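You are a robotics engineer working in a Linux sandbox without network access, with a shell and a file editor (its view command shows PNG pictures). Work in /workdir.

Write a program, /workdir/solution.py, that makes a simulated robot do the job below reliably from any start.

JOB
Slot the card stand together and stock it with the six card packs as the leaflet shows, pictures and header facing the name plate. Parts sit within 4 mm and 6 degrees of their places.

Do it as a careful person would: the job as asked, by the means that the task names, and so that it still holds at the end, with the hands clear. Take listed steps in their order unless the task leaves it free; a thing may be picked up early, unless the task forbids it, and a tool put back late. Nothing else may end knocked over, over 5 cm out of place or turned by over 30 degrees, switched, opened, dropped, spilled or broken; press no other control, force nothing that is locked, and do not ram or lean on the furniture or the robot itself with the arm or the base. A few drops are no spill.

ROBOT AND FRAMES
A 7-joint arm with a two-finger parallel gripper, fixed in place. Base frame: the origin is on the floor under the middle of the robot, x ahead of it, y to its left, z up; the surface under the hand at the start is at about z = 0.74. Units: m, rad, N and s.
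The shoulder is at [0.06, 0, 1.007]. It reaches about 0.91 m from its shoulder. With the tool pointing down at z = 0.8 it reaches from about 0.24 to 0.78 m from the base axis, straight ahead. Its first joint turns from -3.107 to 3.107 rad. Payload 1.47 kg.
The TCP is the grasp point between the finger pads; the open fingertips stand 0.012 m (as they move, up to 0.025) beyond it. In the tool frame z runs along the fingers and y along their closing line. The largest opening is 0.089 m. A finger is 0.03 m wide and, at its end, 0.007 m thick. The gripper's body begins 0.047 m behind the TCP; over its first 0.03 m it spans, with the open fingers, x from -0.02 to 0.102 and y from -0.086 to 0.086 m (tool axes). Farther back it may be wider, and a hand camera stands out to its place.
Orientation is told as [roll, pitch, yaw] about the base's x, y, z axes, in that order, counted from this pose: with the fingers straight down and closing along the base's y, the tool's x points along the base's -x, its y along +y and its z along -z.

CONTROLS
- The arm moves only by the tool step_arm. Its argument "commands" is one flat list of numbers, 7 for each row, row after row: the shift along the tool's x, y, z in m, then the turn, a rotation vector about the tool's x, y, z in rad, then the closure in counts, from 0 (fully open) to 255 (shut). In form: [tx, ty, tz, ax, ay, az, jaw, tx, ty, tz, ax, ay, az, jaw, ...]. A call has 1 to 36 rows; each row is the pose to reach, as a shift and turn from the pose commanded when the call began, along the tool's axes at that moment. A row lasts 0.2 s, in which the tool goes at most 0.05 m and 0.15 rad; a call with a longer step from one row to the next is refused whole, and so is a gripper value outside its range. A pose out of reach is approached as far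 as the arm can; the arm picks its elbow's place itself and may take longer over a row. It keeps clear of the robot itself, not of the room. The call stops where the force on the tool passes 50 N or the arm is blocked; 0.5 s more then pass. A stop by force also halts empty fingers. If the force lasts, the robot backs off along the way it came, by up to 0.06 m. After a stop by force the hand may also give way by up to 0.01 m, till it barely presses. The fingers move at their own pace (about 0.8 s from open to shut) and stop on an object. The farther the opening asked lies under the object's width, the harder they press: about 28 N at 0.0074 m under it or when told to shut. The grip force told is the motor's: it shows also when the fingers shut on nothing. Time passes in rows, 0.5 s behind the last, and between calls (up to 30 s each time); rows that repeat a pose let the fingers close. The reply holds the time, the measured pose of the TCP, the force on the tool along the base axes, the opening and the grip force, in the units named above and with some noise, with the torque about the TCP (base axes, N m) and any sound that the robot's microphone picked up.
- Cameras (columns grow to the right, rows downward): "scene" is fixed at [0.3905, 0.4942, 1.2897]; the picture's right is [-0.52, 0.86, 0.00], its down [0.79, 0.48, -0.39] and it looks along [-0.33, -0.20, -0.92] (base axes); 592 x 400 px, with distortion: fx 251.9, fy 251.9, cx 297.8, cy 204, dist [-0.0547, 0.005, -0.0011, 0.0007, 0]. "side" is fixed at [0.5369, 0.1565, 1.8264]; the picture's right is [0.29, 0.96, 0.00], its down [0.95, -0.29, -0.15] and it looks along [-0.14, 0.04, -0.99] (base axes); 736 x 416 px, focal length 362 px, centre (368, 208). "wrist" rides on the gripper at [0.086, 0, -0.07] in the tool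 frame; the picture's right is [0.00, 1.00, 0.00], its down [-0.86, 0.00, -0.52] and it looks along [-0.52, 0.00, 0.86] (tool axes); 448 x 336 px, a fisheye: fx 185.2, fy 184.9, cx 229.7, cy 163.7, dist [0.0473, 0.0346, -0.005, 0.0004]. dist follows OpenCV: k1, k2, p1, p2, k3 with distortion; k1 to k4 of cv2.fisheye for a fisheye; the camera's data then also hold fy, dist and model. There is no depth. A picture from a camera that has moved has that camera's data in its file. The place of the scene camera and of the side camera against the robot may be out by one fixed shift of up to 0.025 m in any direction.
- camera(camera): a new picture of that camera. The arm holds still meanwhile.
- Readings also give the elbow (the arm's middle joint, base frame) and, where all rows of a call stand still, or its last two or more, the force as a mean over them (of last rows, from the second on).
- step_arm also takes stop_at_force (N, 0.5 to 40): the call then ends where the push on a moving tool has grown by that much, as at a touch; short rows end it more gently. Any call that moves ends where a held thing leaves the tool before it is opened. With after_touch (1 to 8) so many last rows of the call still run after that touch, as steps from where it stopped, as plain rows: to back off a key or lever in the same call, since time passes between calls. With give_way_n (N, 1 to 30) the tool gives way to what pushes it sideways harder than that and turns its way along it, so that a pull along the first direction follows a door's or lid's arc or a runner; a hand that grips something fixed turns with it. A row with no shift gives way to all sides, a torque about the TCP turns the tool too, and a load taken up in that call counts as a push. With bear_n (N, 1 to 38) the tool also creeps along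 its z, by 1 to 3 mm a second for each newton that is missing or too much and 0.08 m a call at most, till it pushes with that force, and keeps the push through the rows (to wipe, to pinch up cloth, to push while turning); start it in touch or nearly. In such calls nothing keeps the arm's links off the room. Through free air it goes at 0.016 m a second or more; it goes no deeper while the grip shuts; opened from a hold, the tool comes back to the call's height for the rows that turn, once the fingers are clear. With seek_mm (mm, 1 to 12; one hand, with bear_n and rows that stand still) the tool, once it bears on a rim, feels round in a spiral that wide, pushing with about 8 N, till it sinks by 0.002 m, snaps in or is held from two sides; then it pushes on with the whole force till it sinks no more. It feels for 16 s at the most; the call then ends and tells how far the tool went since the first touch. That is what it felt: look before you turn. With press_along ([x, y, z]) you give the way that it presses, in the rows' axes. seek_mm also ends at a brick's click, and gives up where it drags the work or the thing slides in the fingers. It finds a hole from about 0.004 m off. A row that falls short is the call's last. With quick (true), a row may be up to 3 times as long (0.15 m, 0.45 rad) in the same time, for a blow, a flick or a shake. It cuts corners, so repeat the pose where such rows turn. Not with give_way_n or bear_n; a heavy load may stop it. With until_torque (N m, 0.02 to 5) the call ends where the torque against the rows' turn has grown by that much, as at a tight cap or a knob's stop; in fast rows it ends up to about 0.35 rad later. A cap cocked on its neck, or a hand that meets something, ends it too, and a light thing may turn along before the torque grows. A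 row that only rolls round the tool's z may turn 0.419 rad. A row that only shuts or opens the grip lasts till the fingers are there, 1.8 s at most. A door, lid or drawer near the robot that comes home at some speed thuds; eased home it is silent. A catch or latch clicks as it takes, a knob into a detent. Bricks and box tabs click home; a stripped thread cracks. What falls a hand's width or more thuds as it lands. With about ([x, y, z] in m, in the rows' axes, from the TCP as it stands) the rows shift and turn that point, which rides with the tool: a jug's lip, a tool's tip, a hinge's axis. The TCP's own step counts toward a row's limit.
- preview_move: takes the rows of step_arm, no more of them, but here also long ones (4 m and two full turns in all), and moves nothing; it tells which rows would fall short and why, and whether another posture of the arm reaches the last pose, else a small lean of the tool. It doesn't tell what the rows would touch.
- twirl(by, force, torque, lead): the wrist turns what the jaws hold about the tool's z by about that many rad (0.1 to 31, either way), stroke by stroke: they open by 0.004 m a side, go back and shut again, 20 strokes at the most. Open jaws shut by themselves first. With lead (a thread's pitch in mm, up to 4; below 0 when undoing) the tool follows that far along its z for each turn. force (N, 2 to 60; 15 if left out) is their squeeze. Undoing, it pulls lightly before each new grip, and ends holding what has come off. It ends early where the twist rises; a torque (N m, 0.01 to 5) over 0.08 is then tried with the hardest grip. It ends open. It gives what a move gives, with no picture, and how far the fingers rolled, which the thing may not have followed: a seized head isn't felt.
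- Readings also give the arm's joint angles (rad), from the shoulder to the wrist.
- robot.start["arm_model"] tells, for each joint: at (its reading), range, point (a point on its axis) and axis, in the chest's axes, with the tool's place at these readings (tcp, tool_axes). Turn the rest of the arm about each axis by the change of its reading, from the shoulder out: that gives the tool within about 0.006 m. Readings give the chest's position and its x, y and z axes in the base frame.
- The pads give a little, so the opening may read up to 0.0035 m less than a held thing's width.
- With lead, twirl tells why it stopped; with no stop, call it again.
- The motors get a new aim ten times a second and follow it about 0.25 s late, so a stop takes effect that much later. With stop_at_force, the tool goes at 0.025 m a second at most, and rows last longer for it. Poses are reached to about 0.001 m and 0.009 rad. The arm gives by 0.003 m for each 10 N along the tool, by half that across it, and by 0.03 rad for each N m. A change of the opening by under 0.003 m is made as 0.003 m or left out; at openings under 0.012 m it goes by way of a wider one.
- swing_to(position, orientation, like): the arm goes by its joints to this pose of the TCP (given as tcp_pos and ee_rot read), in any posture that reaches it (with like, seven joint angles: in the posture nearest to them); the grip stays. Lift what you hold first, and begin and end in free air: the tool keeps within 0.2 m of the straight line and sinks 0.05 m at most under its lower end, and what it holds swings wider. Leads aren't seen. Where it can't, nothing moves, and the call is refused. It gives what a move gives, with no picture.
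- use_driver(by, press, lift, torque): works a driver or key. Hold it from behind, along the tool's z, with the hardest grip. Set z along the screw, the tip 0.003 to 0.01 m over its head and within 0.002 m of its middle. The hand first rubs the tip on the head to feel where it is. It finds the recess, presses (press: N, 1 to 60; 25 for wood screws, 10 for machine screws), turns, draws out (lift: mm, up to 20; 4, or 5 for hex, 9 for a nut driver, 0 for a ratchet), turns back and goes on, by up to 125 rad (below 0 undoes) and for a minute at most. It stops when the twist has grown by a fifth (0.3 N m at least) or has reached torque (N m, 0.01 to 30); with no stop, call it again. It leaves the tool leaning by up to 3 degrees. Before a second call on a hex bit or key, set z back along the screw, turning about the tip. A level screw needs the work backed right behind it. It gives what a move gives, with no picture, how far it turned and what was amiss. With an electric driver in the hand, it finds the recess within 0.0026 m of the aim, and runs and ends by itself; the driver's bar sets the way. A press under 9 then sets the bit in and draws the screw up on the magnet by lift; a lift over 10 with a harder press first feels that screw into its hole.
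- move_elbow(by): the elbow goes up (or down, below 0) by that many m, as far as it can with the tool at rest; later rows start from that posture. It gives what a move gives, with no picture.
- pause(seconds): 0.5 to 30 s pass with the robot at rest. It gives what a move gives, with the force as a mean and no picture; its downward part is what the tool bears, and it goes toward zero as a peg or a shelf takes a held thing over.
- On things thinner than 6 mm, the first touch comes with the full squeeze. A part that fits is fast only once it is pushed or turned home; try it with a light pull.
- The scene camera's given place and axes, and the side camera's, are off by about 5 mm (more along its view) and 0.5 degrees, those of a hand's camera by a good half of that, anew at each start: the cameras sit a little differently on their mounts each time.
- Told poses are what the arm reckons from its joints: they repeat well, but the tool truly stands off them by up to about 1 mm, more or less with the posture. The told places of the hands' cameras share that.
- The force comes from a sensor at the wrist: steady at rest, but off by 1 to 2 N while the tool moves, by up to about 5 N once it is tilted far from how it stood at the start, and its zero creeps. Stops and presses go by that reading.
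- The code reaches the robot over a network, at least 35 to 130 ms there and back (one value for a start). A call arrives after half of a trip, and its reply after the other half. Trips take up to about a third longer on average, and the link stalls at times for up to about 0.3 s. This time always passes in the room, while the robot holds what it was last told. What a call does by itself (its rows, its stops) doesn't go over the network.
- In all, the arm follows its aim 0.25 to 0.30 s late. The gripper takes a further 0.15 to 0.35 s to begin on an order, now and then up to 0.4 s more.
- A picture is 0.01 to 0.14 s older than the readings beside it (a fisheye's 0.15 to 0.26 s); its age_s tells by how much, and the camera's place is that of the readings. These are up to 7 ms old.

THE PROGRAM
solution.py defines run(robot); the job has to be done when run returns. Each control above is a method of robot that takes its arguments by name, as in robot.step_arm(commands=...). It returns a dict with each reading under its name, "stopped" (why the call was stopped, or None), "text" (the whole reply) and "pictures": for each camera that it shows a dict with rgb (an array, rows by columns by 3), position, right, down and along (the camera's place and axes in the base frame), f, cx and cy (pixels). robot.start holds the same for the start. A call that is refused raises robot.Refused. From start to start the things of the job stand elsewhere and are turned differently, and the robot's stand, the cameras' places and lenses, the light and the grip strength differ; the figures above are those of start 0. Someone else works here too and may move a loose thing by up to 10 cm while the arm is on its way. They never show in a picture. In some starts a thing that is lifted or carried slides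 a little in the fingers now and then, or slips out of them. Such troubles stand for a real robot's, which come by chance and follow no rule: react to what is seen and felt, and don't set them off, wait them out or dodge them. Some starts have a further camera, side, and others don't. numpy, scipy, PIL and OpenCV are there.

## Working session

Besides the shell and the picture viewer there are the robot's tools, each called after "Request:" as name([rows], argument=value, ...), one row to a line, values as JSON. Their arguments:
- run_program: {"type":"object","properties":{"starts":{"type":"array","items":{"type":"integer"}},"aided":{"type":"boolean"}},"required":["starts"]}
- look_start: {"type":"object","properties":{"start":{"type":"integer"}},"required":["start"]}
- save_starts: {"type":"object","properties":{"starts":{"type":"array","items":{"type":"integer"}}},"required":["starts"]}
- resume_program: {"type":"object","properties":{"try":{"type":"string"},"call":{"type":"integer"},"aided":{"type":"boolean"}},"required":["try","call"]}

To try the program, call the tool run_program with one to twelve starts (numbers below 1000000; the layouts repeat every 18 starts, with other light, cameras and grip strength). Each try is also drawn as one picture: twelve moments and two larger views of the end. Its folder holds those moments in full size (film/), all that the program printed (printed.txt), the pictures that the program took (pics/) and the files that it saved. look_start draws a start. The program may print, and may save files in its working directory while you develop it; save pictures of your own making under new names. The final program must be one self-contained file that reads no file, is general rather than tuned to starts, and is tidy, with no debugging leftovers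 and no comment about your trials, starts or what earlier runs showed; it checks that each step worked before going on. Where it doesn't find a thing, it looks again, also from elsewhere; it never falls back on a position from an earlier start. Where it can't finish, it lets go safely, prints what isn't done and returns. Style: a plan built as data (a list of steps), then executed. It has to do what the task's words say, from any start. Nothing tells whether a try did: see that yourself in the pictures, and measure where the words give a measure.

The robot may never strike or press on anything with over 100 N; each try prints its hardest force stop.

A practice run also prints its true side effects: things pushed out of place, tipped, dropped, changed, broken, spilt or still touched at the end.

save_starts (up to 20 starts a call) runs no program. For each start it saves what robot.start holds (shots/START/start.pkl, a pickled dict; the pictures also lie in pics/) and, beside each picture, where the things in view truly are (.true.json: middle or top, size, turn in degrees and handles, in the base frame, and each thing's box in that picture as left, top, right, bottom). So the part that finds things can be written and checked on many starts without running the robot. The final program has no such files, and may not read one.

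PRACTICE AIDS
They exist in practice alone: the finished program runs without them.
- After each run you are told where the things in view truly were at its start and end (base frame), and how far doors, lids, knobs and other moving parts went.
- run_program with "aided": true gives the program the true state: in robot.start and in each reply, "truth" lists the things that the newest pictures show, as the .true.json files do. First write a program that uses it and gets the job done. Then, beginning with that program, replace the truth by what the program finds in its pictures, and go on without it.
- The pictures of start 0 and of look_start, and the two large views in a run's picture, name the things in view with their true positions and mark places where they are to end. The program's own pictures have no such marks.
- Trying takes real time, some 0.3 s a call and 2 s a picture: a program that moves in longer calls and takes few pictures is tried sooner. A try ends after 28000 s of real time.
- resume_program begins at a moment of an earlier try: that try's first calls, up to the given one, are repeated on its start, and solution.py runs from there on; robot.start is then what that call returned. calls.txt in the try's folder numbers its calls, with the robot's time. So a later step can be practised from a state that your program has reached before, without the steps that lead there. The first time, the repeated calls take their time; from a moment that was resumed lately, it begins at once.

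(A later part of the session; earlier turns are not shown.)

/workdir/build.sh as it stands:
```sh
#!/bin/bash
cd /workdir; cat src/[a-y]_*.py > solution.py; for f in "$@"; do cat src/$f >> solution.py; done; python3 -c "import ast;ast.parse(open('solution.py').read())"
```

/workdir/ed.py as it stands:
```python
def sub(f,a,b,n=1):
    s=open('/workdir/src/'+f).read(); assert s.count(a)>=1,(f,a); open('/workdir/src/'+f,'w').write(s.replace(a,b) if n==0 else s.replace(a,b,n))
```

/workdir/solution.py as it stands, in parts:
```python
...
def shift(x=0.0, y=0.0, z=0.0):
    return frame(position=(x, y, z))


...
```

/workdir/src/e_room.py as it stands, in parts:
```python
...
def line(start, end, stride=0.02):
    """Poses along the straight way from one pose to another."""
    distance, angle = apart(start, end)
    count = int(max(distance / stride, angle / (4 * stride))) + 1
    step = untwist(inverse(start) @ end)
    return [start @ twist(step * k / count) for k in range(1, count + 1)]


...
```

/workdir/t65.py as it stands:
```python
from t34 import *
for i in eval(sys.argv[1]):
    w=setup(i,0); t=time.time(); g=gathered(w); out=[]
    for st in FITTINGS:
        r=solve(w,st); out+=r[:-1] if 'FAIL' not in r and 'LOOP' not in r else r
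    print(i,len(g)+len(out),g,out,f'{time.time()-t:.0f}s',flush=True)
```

```bash
cd /workdir && cat mkresume.py src/z_resume.py src/z_short.py; grep -n "TROUBLE" -B8 -A12 runs/070_start231/detail.txt | cut -c1-200 | head -90
```

```text
# usage: mkresume.py RUN LOGINDEX  -> src/z_resume.py
from data import *
n,i=sys.argv[1],int(sys.argv[2]); L=log(n); l=L[i]; st=l.get('after') or l['before']
white=next(x['white'] for x in L if x['white'] is not None)
data=dict(state=[{**s,'pose':s['pose'].tolist()} for s in st],mount=l['mount'].tolist(),white=white.tolist())
open('src/z_resume.py','w').write(f'''
STATE = {data!r}
Resumed = Worker
class Worker(Resumed):
    def survey(self):
        self.things = [Body(s['name'], globals()[s['shape']], np.array(s['pose'])) for s in STATE['state']]
        self.bench = self.things[0]; self.rack, self.plinth = (next(b for b in self.things if b.name == k) for k in ('rack', 'plinth'))
        self.mount.local, self.white = np.array(STATE['mount']), np.array(STATE['white'])
        for s, b in zip(STATE['state'], self.things):
            if s['parent'] == 'rack': b.put(b.pose, self.rack)
        for st in FITTINGS:
            for s, b in zip(STATE['state'], self.things):
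                if s['placed'] and b.name == st.part and self.in_place(st, b, .01, .2): self.placed[st] = b; b.put(b.pose, self.plinth)
        self.arm.open_to(self.arm.width)
    def gather(self): pass
''')
t=l['t']; print([x for x in open(f'runs/{n}/calls.txt') if 'camera' in x and abs(float(x.split()[1])-t)<.5])

STATE = {'state': [{'name': 'bench', 'shape': 'BENCH', 'pose': [[0.7072723195726472, 0.7069412040377377, 5.500218999907304e-11, 0.539667146137022], [-0.7069412040377375, 0.7072723195726471, 7.43001564785405e-12, 0.28521794954293195], [-3.364894229409769e-11, -4.413835882436596e-11, 0.9999999999999993, 0.7460000000481868], [0.0, 0.0, 0.0, 1.0]], 'held': False, 'placed': False, 'parent': None}, {'name': 'leaflet', 'shape': 'LEAFLET', 'pose': [[0.7072567800861248, 0.36035293978651584, -0.6082216748928161, 0.5991313544107286], [-0.7069566580076145, 0.3609458209978367, -0.6082190378497716, 0.345474983649628], [0.0003615534695755838, 0.8601534009067294, 0.5100352891591671, 0.7493232033399752], [0.0, 0.0, 0.0, 1.0]], 'held': False, 'placed': False, 'parent': None}, {'name': 'rack', 'shape': 'RACK', 'pose': [[0.7038829872099752, 0.710315944011085, 9.84146040744457e-11, 0.19714274638669468], [-0.7103159440110854, 0.7038829872099758, -1.814087998095991e-10, 0.2969336110147328], [-1.9812992838970746e-10, 5.778510551854582e-11, 0.9999999999999978, 0.7459999999391915], [0.0, 0.0, 0.0, 1.0]], 'held': False, 'placed': False, 'parent': None}, {'name': 'low rail', 'shape': 'LOW_RAIL', 'pose': [[-0.7035810116730058, -0.7106089961866879, 0.0029350556590478157, 0.4222862943631397], [0.7106103191635935, -0.703585402092141, -0.000745829093667545, 0.16795111541580393], [0.0025950551796118477, 0.0015609296503810797, 0.9999954145830728, 0.7666747132619947], [0.0, 0.0, 0.0, 1.0]], 'held':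 False, 'placed': True, 'parent': 'plinth'}, {'name': 'tall rail', 'shape': 'TALL_RAIL', 'pose': [[-0.7003521748664503, -0.7137926608325262, 0.00262078260022798, 0.4467186729134329], [0.7137909457153954, -0.7003567515187752, -0.001704821624020463, 0.19284640381810203], [0.003052371951586935, 0.0006767153585890861, 0.999995112528915, 0.7668923907080053], [0.0, 0.0, 0.0, 1.0]], 'held': False, 'placed': True, 'parent': 'plinth'}, {'name': 'tall rail', 'shape': 'TALL_RAIL', 'pose': [[0.6987286390984766, 0.7153657786739298, 0.005485581629501506, 0.4719256365125024], [-0.7153515376718274, 0.6987497913235073, -0.004572381861602339, 0.2171467123647323], [-0.007103974529721813, -0.0007292650980922544, 0.9999745005339982, 0.7996734917904795], [0.0, 0.0, 0.0, 1.0]], 'held': False, 'placed': True, 'parent': 'plinth'}, {'name': 'left side', 'shape': 'LEFT_SIDE', 'pose': [[0.6997151913032766, 0.7144075647312438, 0.004525761171412434, 0.399588707242677], [-0.7143888168970524, 0.6997297136903843, -0.005190960526353323, 0.2658673990555418], [-0.006875271036951457, 0.0003990407689411197, 0.9999762854260956, 0.7530574013879106], [0.0, 0.0, 0.0, 1.0]], 'held': False, 'placed': True, 'parent': 'plinth'}, {'name': 'right side', 'shape': 'RIGHT_SIDE', 'pose': [[0.6966117853082141, 0.7174309226727218, 0.004989164525113838, 0.518802216429641], [-0.7174481899601014, 0.6965915723281646, 0.00531752614797835, 0.14456326835337197], [0.0003395477295274773, -0.007283718441322245, 0.9999734157231099, 0.7541548976092065], [0.0, 0.0, 0.0, 1.0]], 'held': False, 'placed': True, 'parent': 'plinth'}, {'name': 'header', 'shape': 'HEADER', 'pose': [[0.7053614680755791, 0.7088154171274847, 0.006775234065060897, 0.4971051825039076], [-0.7088477820752698, 0.7053272691926015, 0.006947314607845061, 0.2417690839794402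], [0.00014560636042546988, -0.009702977671031515, 0.9999529144029837, 0.8346504884047121], [0.0, 0.0, 0.0, 1.0]], 'held': False, 'placed': True, 'parent': 'plinth'}, {'name': 'plinth', 'shape': 'PLINTH', 'pose': [[0.6998294068927172, 0.7143100176031308, -5.382318813204204e-11, 0.4592096512759661], [-0.7143100176031302, 0.6998294068927177, 3.959836901967771e-11, 0.20502232423599503], [6.595256149910775e-11, 1.0734339357084499e-11, 0.999999999999992, 0.7640000005996811], [0.0, 0.0, 0.0, 1.0]], 'held': False, 'placed': False, 'parent': None}, {'name': 'strawberry pack', 'shape': 'PACK', 'pose': [[0.74383710390841, 0.6683588951316433, 0.0016583568850765571, 0.5547223028666644], [-0.668360951891237, 0.7438347061407714, 0.0018888958445242544, 0.03083909567264886], [2.8916933377535156e-05, -0.002513411800860703, 0.9999968409574754, 0.7838521063091357], [0.0, 0.0, 0.0, 1.0]], 'held': False, 'placed': False, 'parent': None}, {'name': 'strawberry pack', 'shape': 'PACK', 'pose': [[0.6062600829933344, 0.7952624214427187, 0.002528400675876607, 0.6311909549267052], [-0.7952625380624055, 0.606244083493566, 0.005060314573836282, 0.011090711889466646], [0.0024914500707995807, -0.005078609072242669, 0.9999840000752187, 0.7839702751297318], [0.0, 0.0, 0.0, 1.0]], 'held': False, 'placed': False, 'parent': None}, {'name': 'sunflower pack', 'shape': 'PACK', 'pose': [[0.2876075334290078, -0.9577458503892602, -0.0021892412010852663, 0.7828477213922436], [0.957748082236852, 0.287608418111451, -9.38246354940946e-05, -0.0031148098214122417], [0.0007195043540172926, -0.002069756889903985, 0.9999975992070695, 0.7838512992220753], [0.0, 0.0, 0.0, 1.0]], 'held': False, 'placed': False, 'parent': None}, {'name': 'sunflower pack', 'shape': 'PACK', 'pose': [[-0.6577453533479138, 0.7532388549728262, 0.001509141628487648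, 0.6808226630676719], [-0.7532382622786936, -0.6577469315926338, 0.0010460496400849948, -0.02985390781845797], [0.001780558508618816, -0.00044870892763731264, 0.9999983141344262, 0.78406979944778], [0.0, 0.0, 0.0, 1.0]], 'held': False, 'placed': False, 'parent': None}, {'name': 'rose pack', 'shape': 'PACK', 'pose': [[0.6513835215208397, 0.758747828261606, 0.001114001529468216, 0.4844244713992655], [-0.758744846242228, 0.6513749107305491, 0.0041211614416322255, -0.04951528152338294], [0.002401289646942864, -0.0035296995717962656, 0.9999908874729634, 0.7841940514669098], [0.0, 0.0, 0.0, 1.0]], 'held': False, 'placed': False, 'parent': None}, {'name': 'rose pack', 'shape': 'PACK', 'pose': [[-0.8189803467415178, 0.5738214268036403, -0.0004022339866204533, 0.718724238306782], [-0.573821564745645, -0.8189802133045957, 0.0004712201407646963, -0.08301922619184635], [-5.9025462648567715e-05, 0.0006167305698714835, 0.9999998080796824, 0.7839720511308117], [0.0, 0.0, 0.0, 1.0]], 'held': False, 'placed': False, 'parent': None}, {'name': 'shelf', 'shape': 'SHELF', 'pose': [[0.700698223608422, 0.7134429044940751, 0.004606675487533355, 0.46065844521093585], [-0.7134460686722122, 0.7007091094055472, -0.0012046128989560941, 0.20552027105621457], [-0.004087362003611992, -0.002442544397794908, 0.9999886636600552, 0.8053380209016089], [0.0, 0.0, 0.0, 1.0]], 'held': False, 'placed': True, 'parent': 'plinth'}, {'name': 'shelf', 'shape': 'SHELF', 'pose': [[0.6988333231539664, 0.7152580989409436, -0.006151288398283157, 0.4849754925952936], [-0.7152820822784766, 0.6988276574156973, -0.003383489654267222, 0.23057843647115536], [0.0018786220835629974, 0.006764401693167841, 0.9999753565207071, 0.8393084322691605], [0.0, 0.0, 0.0, 1.0]], 'held': False, 'placed': True, 'parent': 'plinth'}, {'name':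 'shelf', 'shape': 'SHELF', 'pose': [[-0.8272364829870038, 0.25228006511866075, -0.502030447243008, 0.41002007601065216], [0.21785533599605006, 0.9676456719220383, 0.1272827804087876, 0.5879136811577463], [0.5178984975777955, -0.004077052154200287, -0.855432360769915, 0.7911769280793906], [0.0, 0.0, 0.0, 1.0]], 'held': False, 'placed': False, 'parent': None}], 'mount': [[0.002984017423513149, -0.855527097019502, -0.5177494393095953, 0.08986293641498437], [0.9999934886341735, 0.0015022010372865682, 0.003281170720686721, -0.001644016428417739], [-0.0020293667167090848, -0.5177558591241894, 0.8555260089636677, -0.07544502233657766], [0.0, 0.0, 0.0, 1.0]], 'white': [122.85882568359375, 99.14117431640625, 81.3176498413086]}
Resumed = Worker
class Worker(Resumed):
    def survey(self):
        self.things = [Body(s['name'], globals()[s['shape']], np.array(s['pose'])) for s in STATE['state']]
        self.bench = self.things[0]; self.rack, self.plinth = (next(b for b in self.things if b.name == k) for k in ('rack', 'plinth'))
        self.mount.local, self.white = np.array(STATE['mount']), np.array(STATE['white'])
        for s, b in zip(STATE['state'], self.things):
            if s['parent'] == 'rack': b.put(b.pose, self.rack)
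        for st in FITTINGS:
            for s, b in zip(STATE['state'], self.things):
                if s['placed'] and b.name == st.part and self.in_place(st, b, .01, .2): self.placed[st] = b; b.put(b.pose, self.plinth)
        self.arm.open_to(self.arm.width)
    def gather(self): pass

PLAN = [Step("survey"), *FITTINGS[:9]]
65-move shelf final w4 lean 15>15
66-35 t269 take shelf 0.95/95 d[-0.7 -0.3 0.1 -0.0 0.1 0.2] hand[-1.1 -0.4 1.2] 
67-  feel False 0.2 -0.7 -0.1 0.2 0.0 0.1 | -0.4 0.1 0.1
68-36 t274 take shelf 0.98/180 d[-0.2 0.2 -0.1 0.1 -0.1 -0.1] hand[-1.2 -0.7 1.0] 
69-  feel False 0.5 -0.4 -0.4 0.2 0.0 0.1 | -0.5 0.2 -0.2
70-37 t282 measure_load shelf 0.96/224 d[0.3 0.6 0.6 -0.1 -0.1 0.3] hand[-1.1 0.6 -0.7] 
71-  feel False 0.2 0.1 -0.5 0.3 0.1 0.1 | -0.3 -1.9 1.0
72-38 t286 measure_load shelf 0.75/222 d[-0.8 -0.1 -0.9 0.1 1.0 1.2] hand[1.4 -0.7 0.6] tall rail:0.48,right side:0.50
73:** t286 #39 TROUBLE the shelf has shifted in the fingers shelf z0.950
74-   at ['attempt', 'install', 'advance', 'shift_part', 'shift_part', 'put', 'go_down', 'measure_load', 'measure_load']
75-  feel False 0.2 0.2 -0.3 -0.1 0.0 -0.2 | -0.3 -0.5 0.0
76-39 t300 measure_load shelf 0.93/223 d[-0.4 -0.6 -0.7 0.0 -0.0 -0.2] hand[-1.3 -0.4 0.9] 
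77-  feel True -1.3 0.5 -5.2 0.2 -0.1 -0.1 | -0.9 0.1 0.9
78-40 t308 put shelf 0.96/93 d[0.5 0.7 0.0 0.0 0.0 -1.0] hand[-1.2 -0.3 0.6] 
79-  feel False -0.3 -0.3 0.5 0.1 -0.0 -0.1 | -0.1 0.2 0.0
80-adjust 3 #44 -0.3 1.2 -2.7 0.0 -0.1 -0.1 rack:0.99 low :0.81 tall:0.70 tall:0.74 left:0.60 righ:0.74 head:0.94 plin:0.82 stra:0.93 stra:0.98 sunf:0.96 sunf:0.93 rose:0.98 rose:0.92 shel:0.87 shel:0
81-adjust 3 #44 -0.3 1.2 -2.7 0.0 -0.1 -0.1 rack:0.99 low :0.81 tall:0.71 tall:0.75 left:0.61 righ:0.78 head:0.93 plin:0.82 stra:0.94 stra:0.98 sunf:0.96 sunf:0.93 rose:0.98 rose:0.92 shel:0.87 shel:0
82-move shelf final w4 lean 15>15
83-44 t338 take shelf 0.96/105 d[-0.4 0.4 0.0 0.0 0.1 -0.6] hand[-1.2 -0.6 0.6] 
84-  feel False -0.6 0.0 -0.2 0.0 0.0 -0.1 | -0.2 -0.1 0.4
85-45 t343 take shelf 0.97/189 d[0.0 -0.2 1.0 -0.3 0.0 -0.0] hand[-1.2 -0.5 0.7] 
--
88-  feel False -0.5 0.2 0.2 -0.0 -0.2 -0.2 | 0.0 -0.3 0.2
89-47 t355 measure_load shelf 0.88/229 d[0.0 -0.1 -0.1 0.2 -0.0 0.0] hand[-0.3 -0.2 -0.2] 
90-  feel False 0.5 0.2 0.2 -0.0 0.1 -0.0 | 0.4 -0.9 0.0
91-  feel True -0.5 -0.4 -4.1 -0.0 0.1 -0.0 | 0.4 -1.0 0.8
92-48 t363 put shelf 0.44/76 d[-0.2 -0.4 0.9 -0.3 -0.1 -0.0] hand[-0.4 -0.2 -0.2] tall rail:0.82
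93-move shelf final w4 lean 0>0
94-49 t370 take shelf 0.96/98 d[-0.1 1.7 0.1 0.0 0.0 0.2] hand[-0.1 -0.6 0.4] 
95-  feel False -0.3 0.3 0.2 0.0 0.1 0.1 | -0.3 -0.2 0.2
96:** t375 #50 TROUBLE the fingers missed the shelf shelf z0.815
97-   at ['attempt', 'install', 'advance', 'shift_part', 'shift_part', 'take']
98-** lose shelf
99-  feel False 0.1 0.2 -0.3 0.0 0.1 0.1 | -0.3 -0.1 0.2
100-adjust 3 #53 -0.3 1.2 -2.7 0.0 -0.1 -0.1 rack:0.99 low :0.71 tall:0.73 tall:0.83 left:0.72 righ:0.68 head:0.84 plin:0.80 stra:0.92 stra:0.91 sunf:0.90 sunf:0.96 rose:0.88 rose:0.91 shel:0.63 shel:
101-  find shelf True 3 0.91/220 1s [546.4 365.9 746.    0.    0.  -44.3] sound 0.87
102-adjust 3 #53 -0.3 1.2 -2.7 0.0 -0.1 -0.1 rack:0.99 low :0.70 tall:0.73 tall:0.81 left:0.72 righ:0.69 head:0.84 plin:0.80 stra:0.94 stra:0.91 sunf:0.91 sunf:0.96 rose:0.91 rose:0.88 shel:0.60 shel:
103-move shelf final w4 lean 0>0
104-53 t402 take shelf 0.97/101 d[-0.1 -0.0 0.0 0.0 0.0 -0.0] hand[0.8 0.6 0.9] rack:0.72
105-  feel False -0.4 -0.4 -0.4 -0.1 0.0 0.0 | 0.0 -0.2 0.2
106-54 t407 take shelf 0.96/180 d[0.2 -0.7 1.5 0.3 -0.1 0.2] hand[0.3 -1.4 -0.8] 
107-  feel False -0.5 -0.5 0.1 -0.1 0.2 0.0 | -0.2 -0.3 -0.1
108-55 t415 measure_load shelf 0.75/176 d[-0.4 -0.5 0.6 0.2 0.2 -0.0] hand[0.5 -0.2 0.4] right side:0.50
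```

```bash
cd /workdir; sed -n 138,152p runs/070_start225/detail.txt | cut -c1-150; python3 mkresume.py 070_start225 71; ./build.sh z_dev.py z_resume.py
```

```text
** t498 #69 TROUBLE the part slipped out of the fingers rose pack z1.083
   at ['attempt', 'install', 'advance', 'shift_part', 'shift_part', 'put', 'go', 'follow', 'send']
** lose rose pack
  >> 501.2 ['out of reach, approached as far as the arm can: row 6 (row 6: the arm is stretched; short by 0.004 m and 0.0 rad)'] None
  feel True -1.2 -0.7 22.4 -0.1 0.0 -0.1 | 0.2 0.3 0.2
adjust 3 #72 0.9 3.1 -7.5 0.1 -0.1 0.0 rack:0.95 low :0.98 tall:0.92 tall:0.93 left:0.73 righ:0.97 head:0.84 plin:0.96 stra:0.97 stra:0.96 sunf:0.96 s
  find rose pack True 3 0.99/358 1s [ 671.7  142.9  755.6  -25.6  112.7 -114. ] sound 0.94
** read turned rose pack
adjust 3 #72 0.9 3.1 -7.5 0.1 -0.1 0.0 rack:0.94 low :0.98 tall:0.92 tall:0.93 left:0.71 righ:0.96 head:0.82 plin:0.96 stra:0.95 stra:0.97 sunf:0.96 s
** move rose pack aside w76 lean 28>28
72 t546 take rose pack 0.99/208 d[-0.0 -0.0 0.1 -0.0 -0.1 -0.0] hand[-0.5 -0.4 1.8] 
  feel False -0.2 0.7 -0.4 -0.1 0.1 -0.0 | 0.2 0.2 0.5
73 t551 take rose pack 0.99/182 d[0.1 0.7 -0.6 -0.3 -0.0 0.0] hand[0.4 -0.8 1.9] 
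  feel False -0.3 0.7 0.3 -0.1 0.1 -0.0 | 0.3 0.2 -0.4
** t552 #74 TROUBLE there is no free way rose pack z0.789
['266 514.9 s camera\n']
```

Request:
resume_program(try="070_start225", call=266, aided=true)

```text
start 225: the program ran to its end; ended at 869 s after 159 calls; force stops 0; side effects: none; picture: runs/071_start225/film.png
truly, at the start (base frame, m): stand plinth middle [0.486, 0.257, 0.755], turned 54.0 degrees; stepped side middle [0.307, 0.453, 0.824], turned -131.0 degrees; stepped side middle [0.348, 0.5, 0.824], turned -131.0 degrees; low rail middle [0.218, 0.35, 0.771], turned -41.0 degrees; tall rail middle [0.248, 0.384, 0.788], turned -41.0 degrees; tall rail middle [0.277, 0.418, 0.788], turned -41.0 degrees; header panel middle [0.382, 0.539, 0.814], turned -41.0 degrees; divided shelf middle [0.727, 0.174, 0.772], turned -41.0 degrees; strawberry card pack middle [0.593, 0.111, 0.784], turned -38.0 degrees; strawberry card pack middle [0.676, 0.002, 0.784], turned 20.0 degrees; divided shelf middle [0.84, 0.242, 0.772], turned 23.0 degrees; sunflower card pack middle [0.723, 0.085, 0.784], turned -38.0 degrees; sunflower card pack middle [0.555, 0.049, 0.784], turned 62.0 degrees; divided shelf middle [0.565, 0.404, 0.772], turned -47.0 degrees; rose card pack middle [0.584, -0.031, 0.784], turned -49.0 degrees; rose card pack middle [0.771, 0.024, 0.784], turned -135.0 degrees
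truly, at the end (base frame, m): stand plinth middle [0.486, 0.257, 0.755], turned 54.0 degrees; stepped side middle [0.438, 0.192, 0.825], turned 54.0 degrees; stepped side middle [0.534, 0.323, 0.825], turned 54.0 degrees; low rail middle [0.528, 0.226, 0.786], turned 54.0 degrees; tall rail middle [0.499, 0.247, 0.803], turned 54.0 degrees; tall rail middle [0.471, 0.268, 0.837], turned 54.0 degrees; header panel middle [0.443, 0.288, 0.897], turned 54.0 degrees; divided shelf middle [0.458, 0.279, 0.864], turned 54.0 degrees; strawberry card pack middle [0.489, 0.202, 0.813], turned 54.0 degrees; strawberry card pack middle [0.54, 0.272, 0.813], turned 54.0 degrees; divided shelf middle [0.485, 0.258, 0.83], turned 54.0 degrees; sunflower card pack middle [0.46, 0.224, 0.847], turned 53.0 degrees; sunflower card pack middle [0.511, 0.293, 0.847], turned 53.0 degrees; divided shelf middle [0.513, 0.237, 0.796], turned -126.0 degrees; rose card pack middle [0.432, 0.244, 0.881], turned 54.0 degrees; rose card pack middle [0.483, 0.313, 0.881], turned 54.0 degrees
The stand is built and stocked.
move rose pack aside w76 lean 28>28; move rose pack aside w76 lean 28>62; t624 #6 TROUBLE the part slipped out of the fingers rose pack z0.903; lose rose pack; move rose pack aside w76 lean 30>60 | worst 1.7
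```

```bash
cd /workdir; grep -n "^def route" -A42 src/e_room.py; timeout 560 python3 t65.py "range(18)" 2>&1 | cut -c1-330
```

```text
132:def route(room, load, start, end, spin_from, floor):
133-    """A low way above a floor that keeps the load, boxes with their seats on the tool, clear of the room.
134-
135-    It steps aside where something hangs over the start or the end. A part is carried where a fall would do least harm.
136-    """
137-    def gap(tool):
138-        return min(room.arm_gap(tool), *(room.gap(tool @ seat, boxes) for seat, boxes in load))
139-
140-    def clear(legs):
141-        return all(gap(pose) >= needs[k] for k in (1, 0, 2) for pose in legs[k][::-1])
142-
143-    def risk(legs):
144-        points = np.reshape([pose[:3, 3] for pose in legs[1]], (-1, 3))
145-        return (room.hazard(points) + 0.1) @ (points[:, 2] - hang - MAT)
146-
147-    def sidestep(pose, need, sizes):
148-        def headroom(step):
149-            rise = step + arch_over(step[-1], step[-1], 1.1, to_polar(pose)[5])[0]
150-            return max(round(tool[2, 3], 2) for tool in [pose, *itertools.takewhile(lambda at: gap(at) >= need, rise)])
151-
152-        asides = (size * turn(Z, k * 45 * DEG)[:3, 0] for size in sizes for k in range(8))
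153-        steps = [[pose], *(line(pose, shift(*aside) @ pose, 0.006) for aside in asides)]
154-        return max(steps, key=headroom) if sizes else steps[0]
155-
156-    needs = min(gap(start), 0.003) - 1.5 * MM, 0.025, min(gap(end), 0.003) - 1.5 * MM
157-    hang = max(tool[2, 3] - lowest(tool @ seat, boxes) for tool in (start, end) for seat, boxes in load)
158-    heights = np.arange(max(floor + hang, min(start[2, 3], end[2, 3])), 1.3, 0.015)
159-    swerves = (0, 0.05, -0.05, 0.1, -0.1) if len(load) > 1 else (0,)
160-    for sizes in ((), (0.012, 0.03)):
161-        first, last, ways = sidestep(start, needs[0], sizes), sidestep(end, needs[2], sizes), []
162-        for swerve in swerves:
163-            arches = (arch_over(first[-1], last[-1], height, spin_from, swerve) for height in heights)
164-            ways += itertools.islice(filter(clear, arches), 1)
165-        if ways:
166-            up, across, down = min(ways, key=risk)
167-            return first + up, across, down + last[-2::-1]
168-    raise Trouble("there is no free way")
{'l': 982, 'r': 982, 'low': 998, 'tall': 1046, 'head': 838, 'shelf': 1766, 'pack': 2704}
0 2 [] ['she w29 25>25 to [-10.  30.]', 'ros w20 0>0 to [183.  -1.]'] 38s
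1 0 [] [] 3s
2 3 ['sun w20 45>45 to [ 168. -181.]'] ['ros w20 0>0 to [184. -58.]', 'str w76 0>0 to [ 200. -105.]'] 83s
3 1 [] ['she w29 15>15 to [80. 15.]'] 13s
4 1 ['she w29 35>35 to [ 110. -195.]'] [] 13s
5 1 [] ['sun w76 25>25 to [92. 15.]'] 26s
6 1 [] ['ros w76 15>15 to [127.   1.]'] 25s
7 2 ['she w4 45>45 to [110.  15.]'] ['str w20 25>25 to [ 168. -104.]'] 34s
8 2 [] ['she w29 25>25 to [80.  0.]', 'str w76 3>0 to [230. -60.]'] 32s
9 1 ['she w29 25>25 to [155.  30.]'] [] 18s
10 1 ['she w4 35>35 to [275.  45.]'] [] 21s
11 0 [] [] 3s
12 1 [] ['sun w20 15>15 to [124. -13.]'] 31s
13 1 ['sun w76 45>45 to [-88. -15.]'] [] 19s
14 2 ['she w29 62>62 to [-310.  120.]'] ['ros w20 15>15 to [50. -3.]'] 35s
15 1 [] ['she w29 25>25 to [185.   0.]'] 16s
16 3 [] ['ros w76 15>15 to [305. 105.]', 'ros w76 35>55 to [304.  32.]', 'str w76 30>60 to [198. -14.]'] 71s
17 1 ['she w4 45>45 to [-310.  135.]'] [] 12s
```

```bash
cd /workdir && python3 - <<'E'
from ed import sub
sub('e_room.py','''        steps = [[pose], *(line(pose, shift(*aside) @ pose, 0.006) for aside in asides)]
        return max(steps, key=headroom) if sizes else steps[0]
''','''        return max([[pose], *(line(pose, shift(*aside) @ pose, 0.006) for aside in asides)], key=headroom)
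''')
E
./build.sh && cp solution.py final_v5.py && rm -rf src_bak_ctx14 && cp -r src src_bak_ctx14; awk 'length>120' solution.py; grep -n "print\|open(\|pickle\|truth\|^import\|^from" solution.py; python3 -m pyflakes solution.py 2>&1 | head; wc solution.py; cat e061.py t74.py t75.py
```

```text
7:import contextlib
8:import functools
9:import itertools
10:from collections import namedtuple
12:import cv2
13:import numpy as np
14:from scipy.ndimage import distance_transform_edt
15:from scipy.spatial.transform import Rotation
945:    """The turn that brings a pack's pose in line with its printed front, or None if the pictures ask for none."""
1693:        """Sets a pack's pose right by its print. Tells whether it had been wrong."""
2176:            print(f"Stopped at: {step.action} {step.part}".strip() + f", because {trouble}.")
2181:    print("Not in place: " + ", ".join(undone) if undone else "The stand is built and stocked.")
python3.13: No module named pyflakes
  2181  13957 111461 solution.py
from t73 import *
ENDS = {
140: "544 152 755 -32|476 195 825 -32|614 110 825 -32|517 108 786 148|536 138 803 148|554 168 837 -32|573 197 897 -32|564 182 864 -32|489 145 813 -32|562 99 813 -32|545 153 830 -32|582 130 847 -32|509 175 847 -32|527 123 796 148|526 205 881 -32|600 159 881 -32",
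141: "442 134 755 45|385 77 825 45|499 191 825 45|479 97 786 45|454 122 803 -135|429 147 837 45|405 171 897 45|417 159 864 45|436 79 813 45|498 140 813 45|466 110 796 -135|473 165 847 45|411 103 847 44|441 134 830 -135|447 191 881 46|387 128 881 45",
142: "525 -15 755 -91|526 66 825 -90|525 -96 825 -91|473 -15 786 90|508 -15 803 -91|543 -16 837 -91|578 -16 897 -91|526 -15 830 -91|491 28 813 -91|490 -58 813 -91|561 -16 864 -91|526 -58 847 -90|526 28 847 -91|491 -16 796 89|561 28 881 -91|561 -58 881 -91",
144: "458 323 755 149|527 281 825 149|389 365 825 149|485 368 786 149|467 338 803 149|449 308 837 149|431 278 897 149|440 293 864 149|513 329 813 148|441 374 813 149|476 352 796 -31|494 301 847 149|422 346 847 148|457 323 830 -31|403 315 881 149|477 270 881 149",
145: "250 343 755 -141|313 394 825 -141|187 291 825 -141|216 383 786 -141|238 356 803 39|261 329 837 39|283 302 897 -141|249 343 830 39|194 343 813 -140|260 397 813 -141|272 315 864 39|283 370 847 -141|215 316 847 -141|227 370 796 -141|306 342 881 -141|240 286 881 -141",
146: "531 276 755 -45|474 334 825 -45|588 219 825 -45|494 239 786 -45|519 264 803 -45|543 289 837 -45|568 314 897 -45|556 301 864 -45|536 221 813 -45|476 283 813 -45|531 277 830 135|501 307 847 -46|561 245 847 -45|506 253 796 135|525 332 881 -45|586 271 881 -45",
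147: "460 205 755 -45|403 263 825 -45|517 148 825 -45|423 169 786 -45|448 193 803 135|473 218 837 135|498 243 897 -45|485 231 864 -45|406 211 813 -45|466 150 813 -45|436 181 796 -45|491 174 847 -45|431 236 847 -45|461 206 830 -45|454 261 881 -45|517 200 881 -45",
148: "495 265 755 56|449 199 825 56|540 333 825 55|538 236 786 56|509 256 803 56|480 276 837 -124|451 295 897 56|523 247 796 55|547 282 813 55|498 210 813 56|466 285 864 55|470 230 847 55|520 302 847 55|494 266 830 -125|441 250 881 55|490 321 881 56",
149: "395 319 755 -155|469 352 825 -155|322 284 825 -155|374 366 786 25|388 334 803 -155|403 302 837 25|417 271 897 -155|410 286 864 25|419 369 813 -155|341 332 813 -155|380 349 796 -155|356 300 847 -155|435 337 847 -155|395 317 830 25|448 305 881 -155|371 269 881 -155",
}
show(ENDS); fronts('061',ENDS)
# recovery episodes in unaided runs: runs of high pictures after the survey
import glob, json, sys, numpy as np
for d in sorted(glob.glob(f'runs/{sys.argv[1]}_*')):
    calls=[l.split() for l in open(d+'/calls.txt')]; cams=[c for c in calls if c[3]=='camera']
    fs=sorted(glob.glob(d+'/pics/*_wrist.json')); 
    fs=fs[-len(cams):]
    z=[json.load(open(f))['position'][2] for f in fs]
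    idx=[int(c[0]) for c in cams]
    s=''.join('H' if h>1.0 else '.' for h in z)
    print(d[5:],len(fs),s)
    k=12
    while k<len(s)-4:
        if s[k:k+3]=='HHH' and idx[k+2]-idx[k]<=9:
            j=k
            while j<len(s) and s[j]=='H': j+=1
            print('    ',k,j-k,'call',idx[k],'t',cams[k][1],fs[k][-14:],np.round(z[k:j],2)); k=j
        else: k+=1
import glob, sys
from data import *
E=eval(sys.argv[2]); ims=[]
for s,k in E:
    d=f'runs/{sys.argv[1]}_start{s}'; calls=[l.split() for l in open(d+'/calls.txt')]; cams=[c for c in calls if c[3]=='camera']
    fs=sorted(glob.glob(d+'/pics/*_wrist.png'))[-len(cams):]
    for j in (k-2,k-1,k,k+1):
        im=cv2.imread(fs[j])[...,::-1].astype(float); im=(np.clip(im/np.percentile(im,99),0,1)**.8*255).astype(np.uint8).copy()
        cv2.putText(im,f'{s} call {cams[j][0]} t {cams[j][1]}',(5,20),0,.6,(0,255,255),2); ims.append(im)
save('s.png',grid(ims,4))
```

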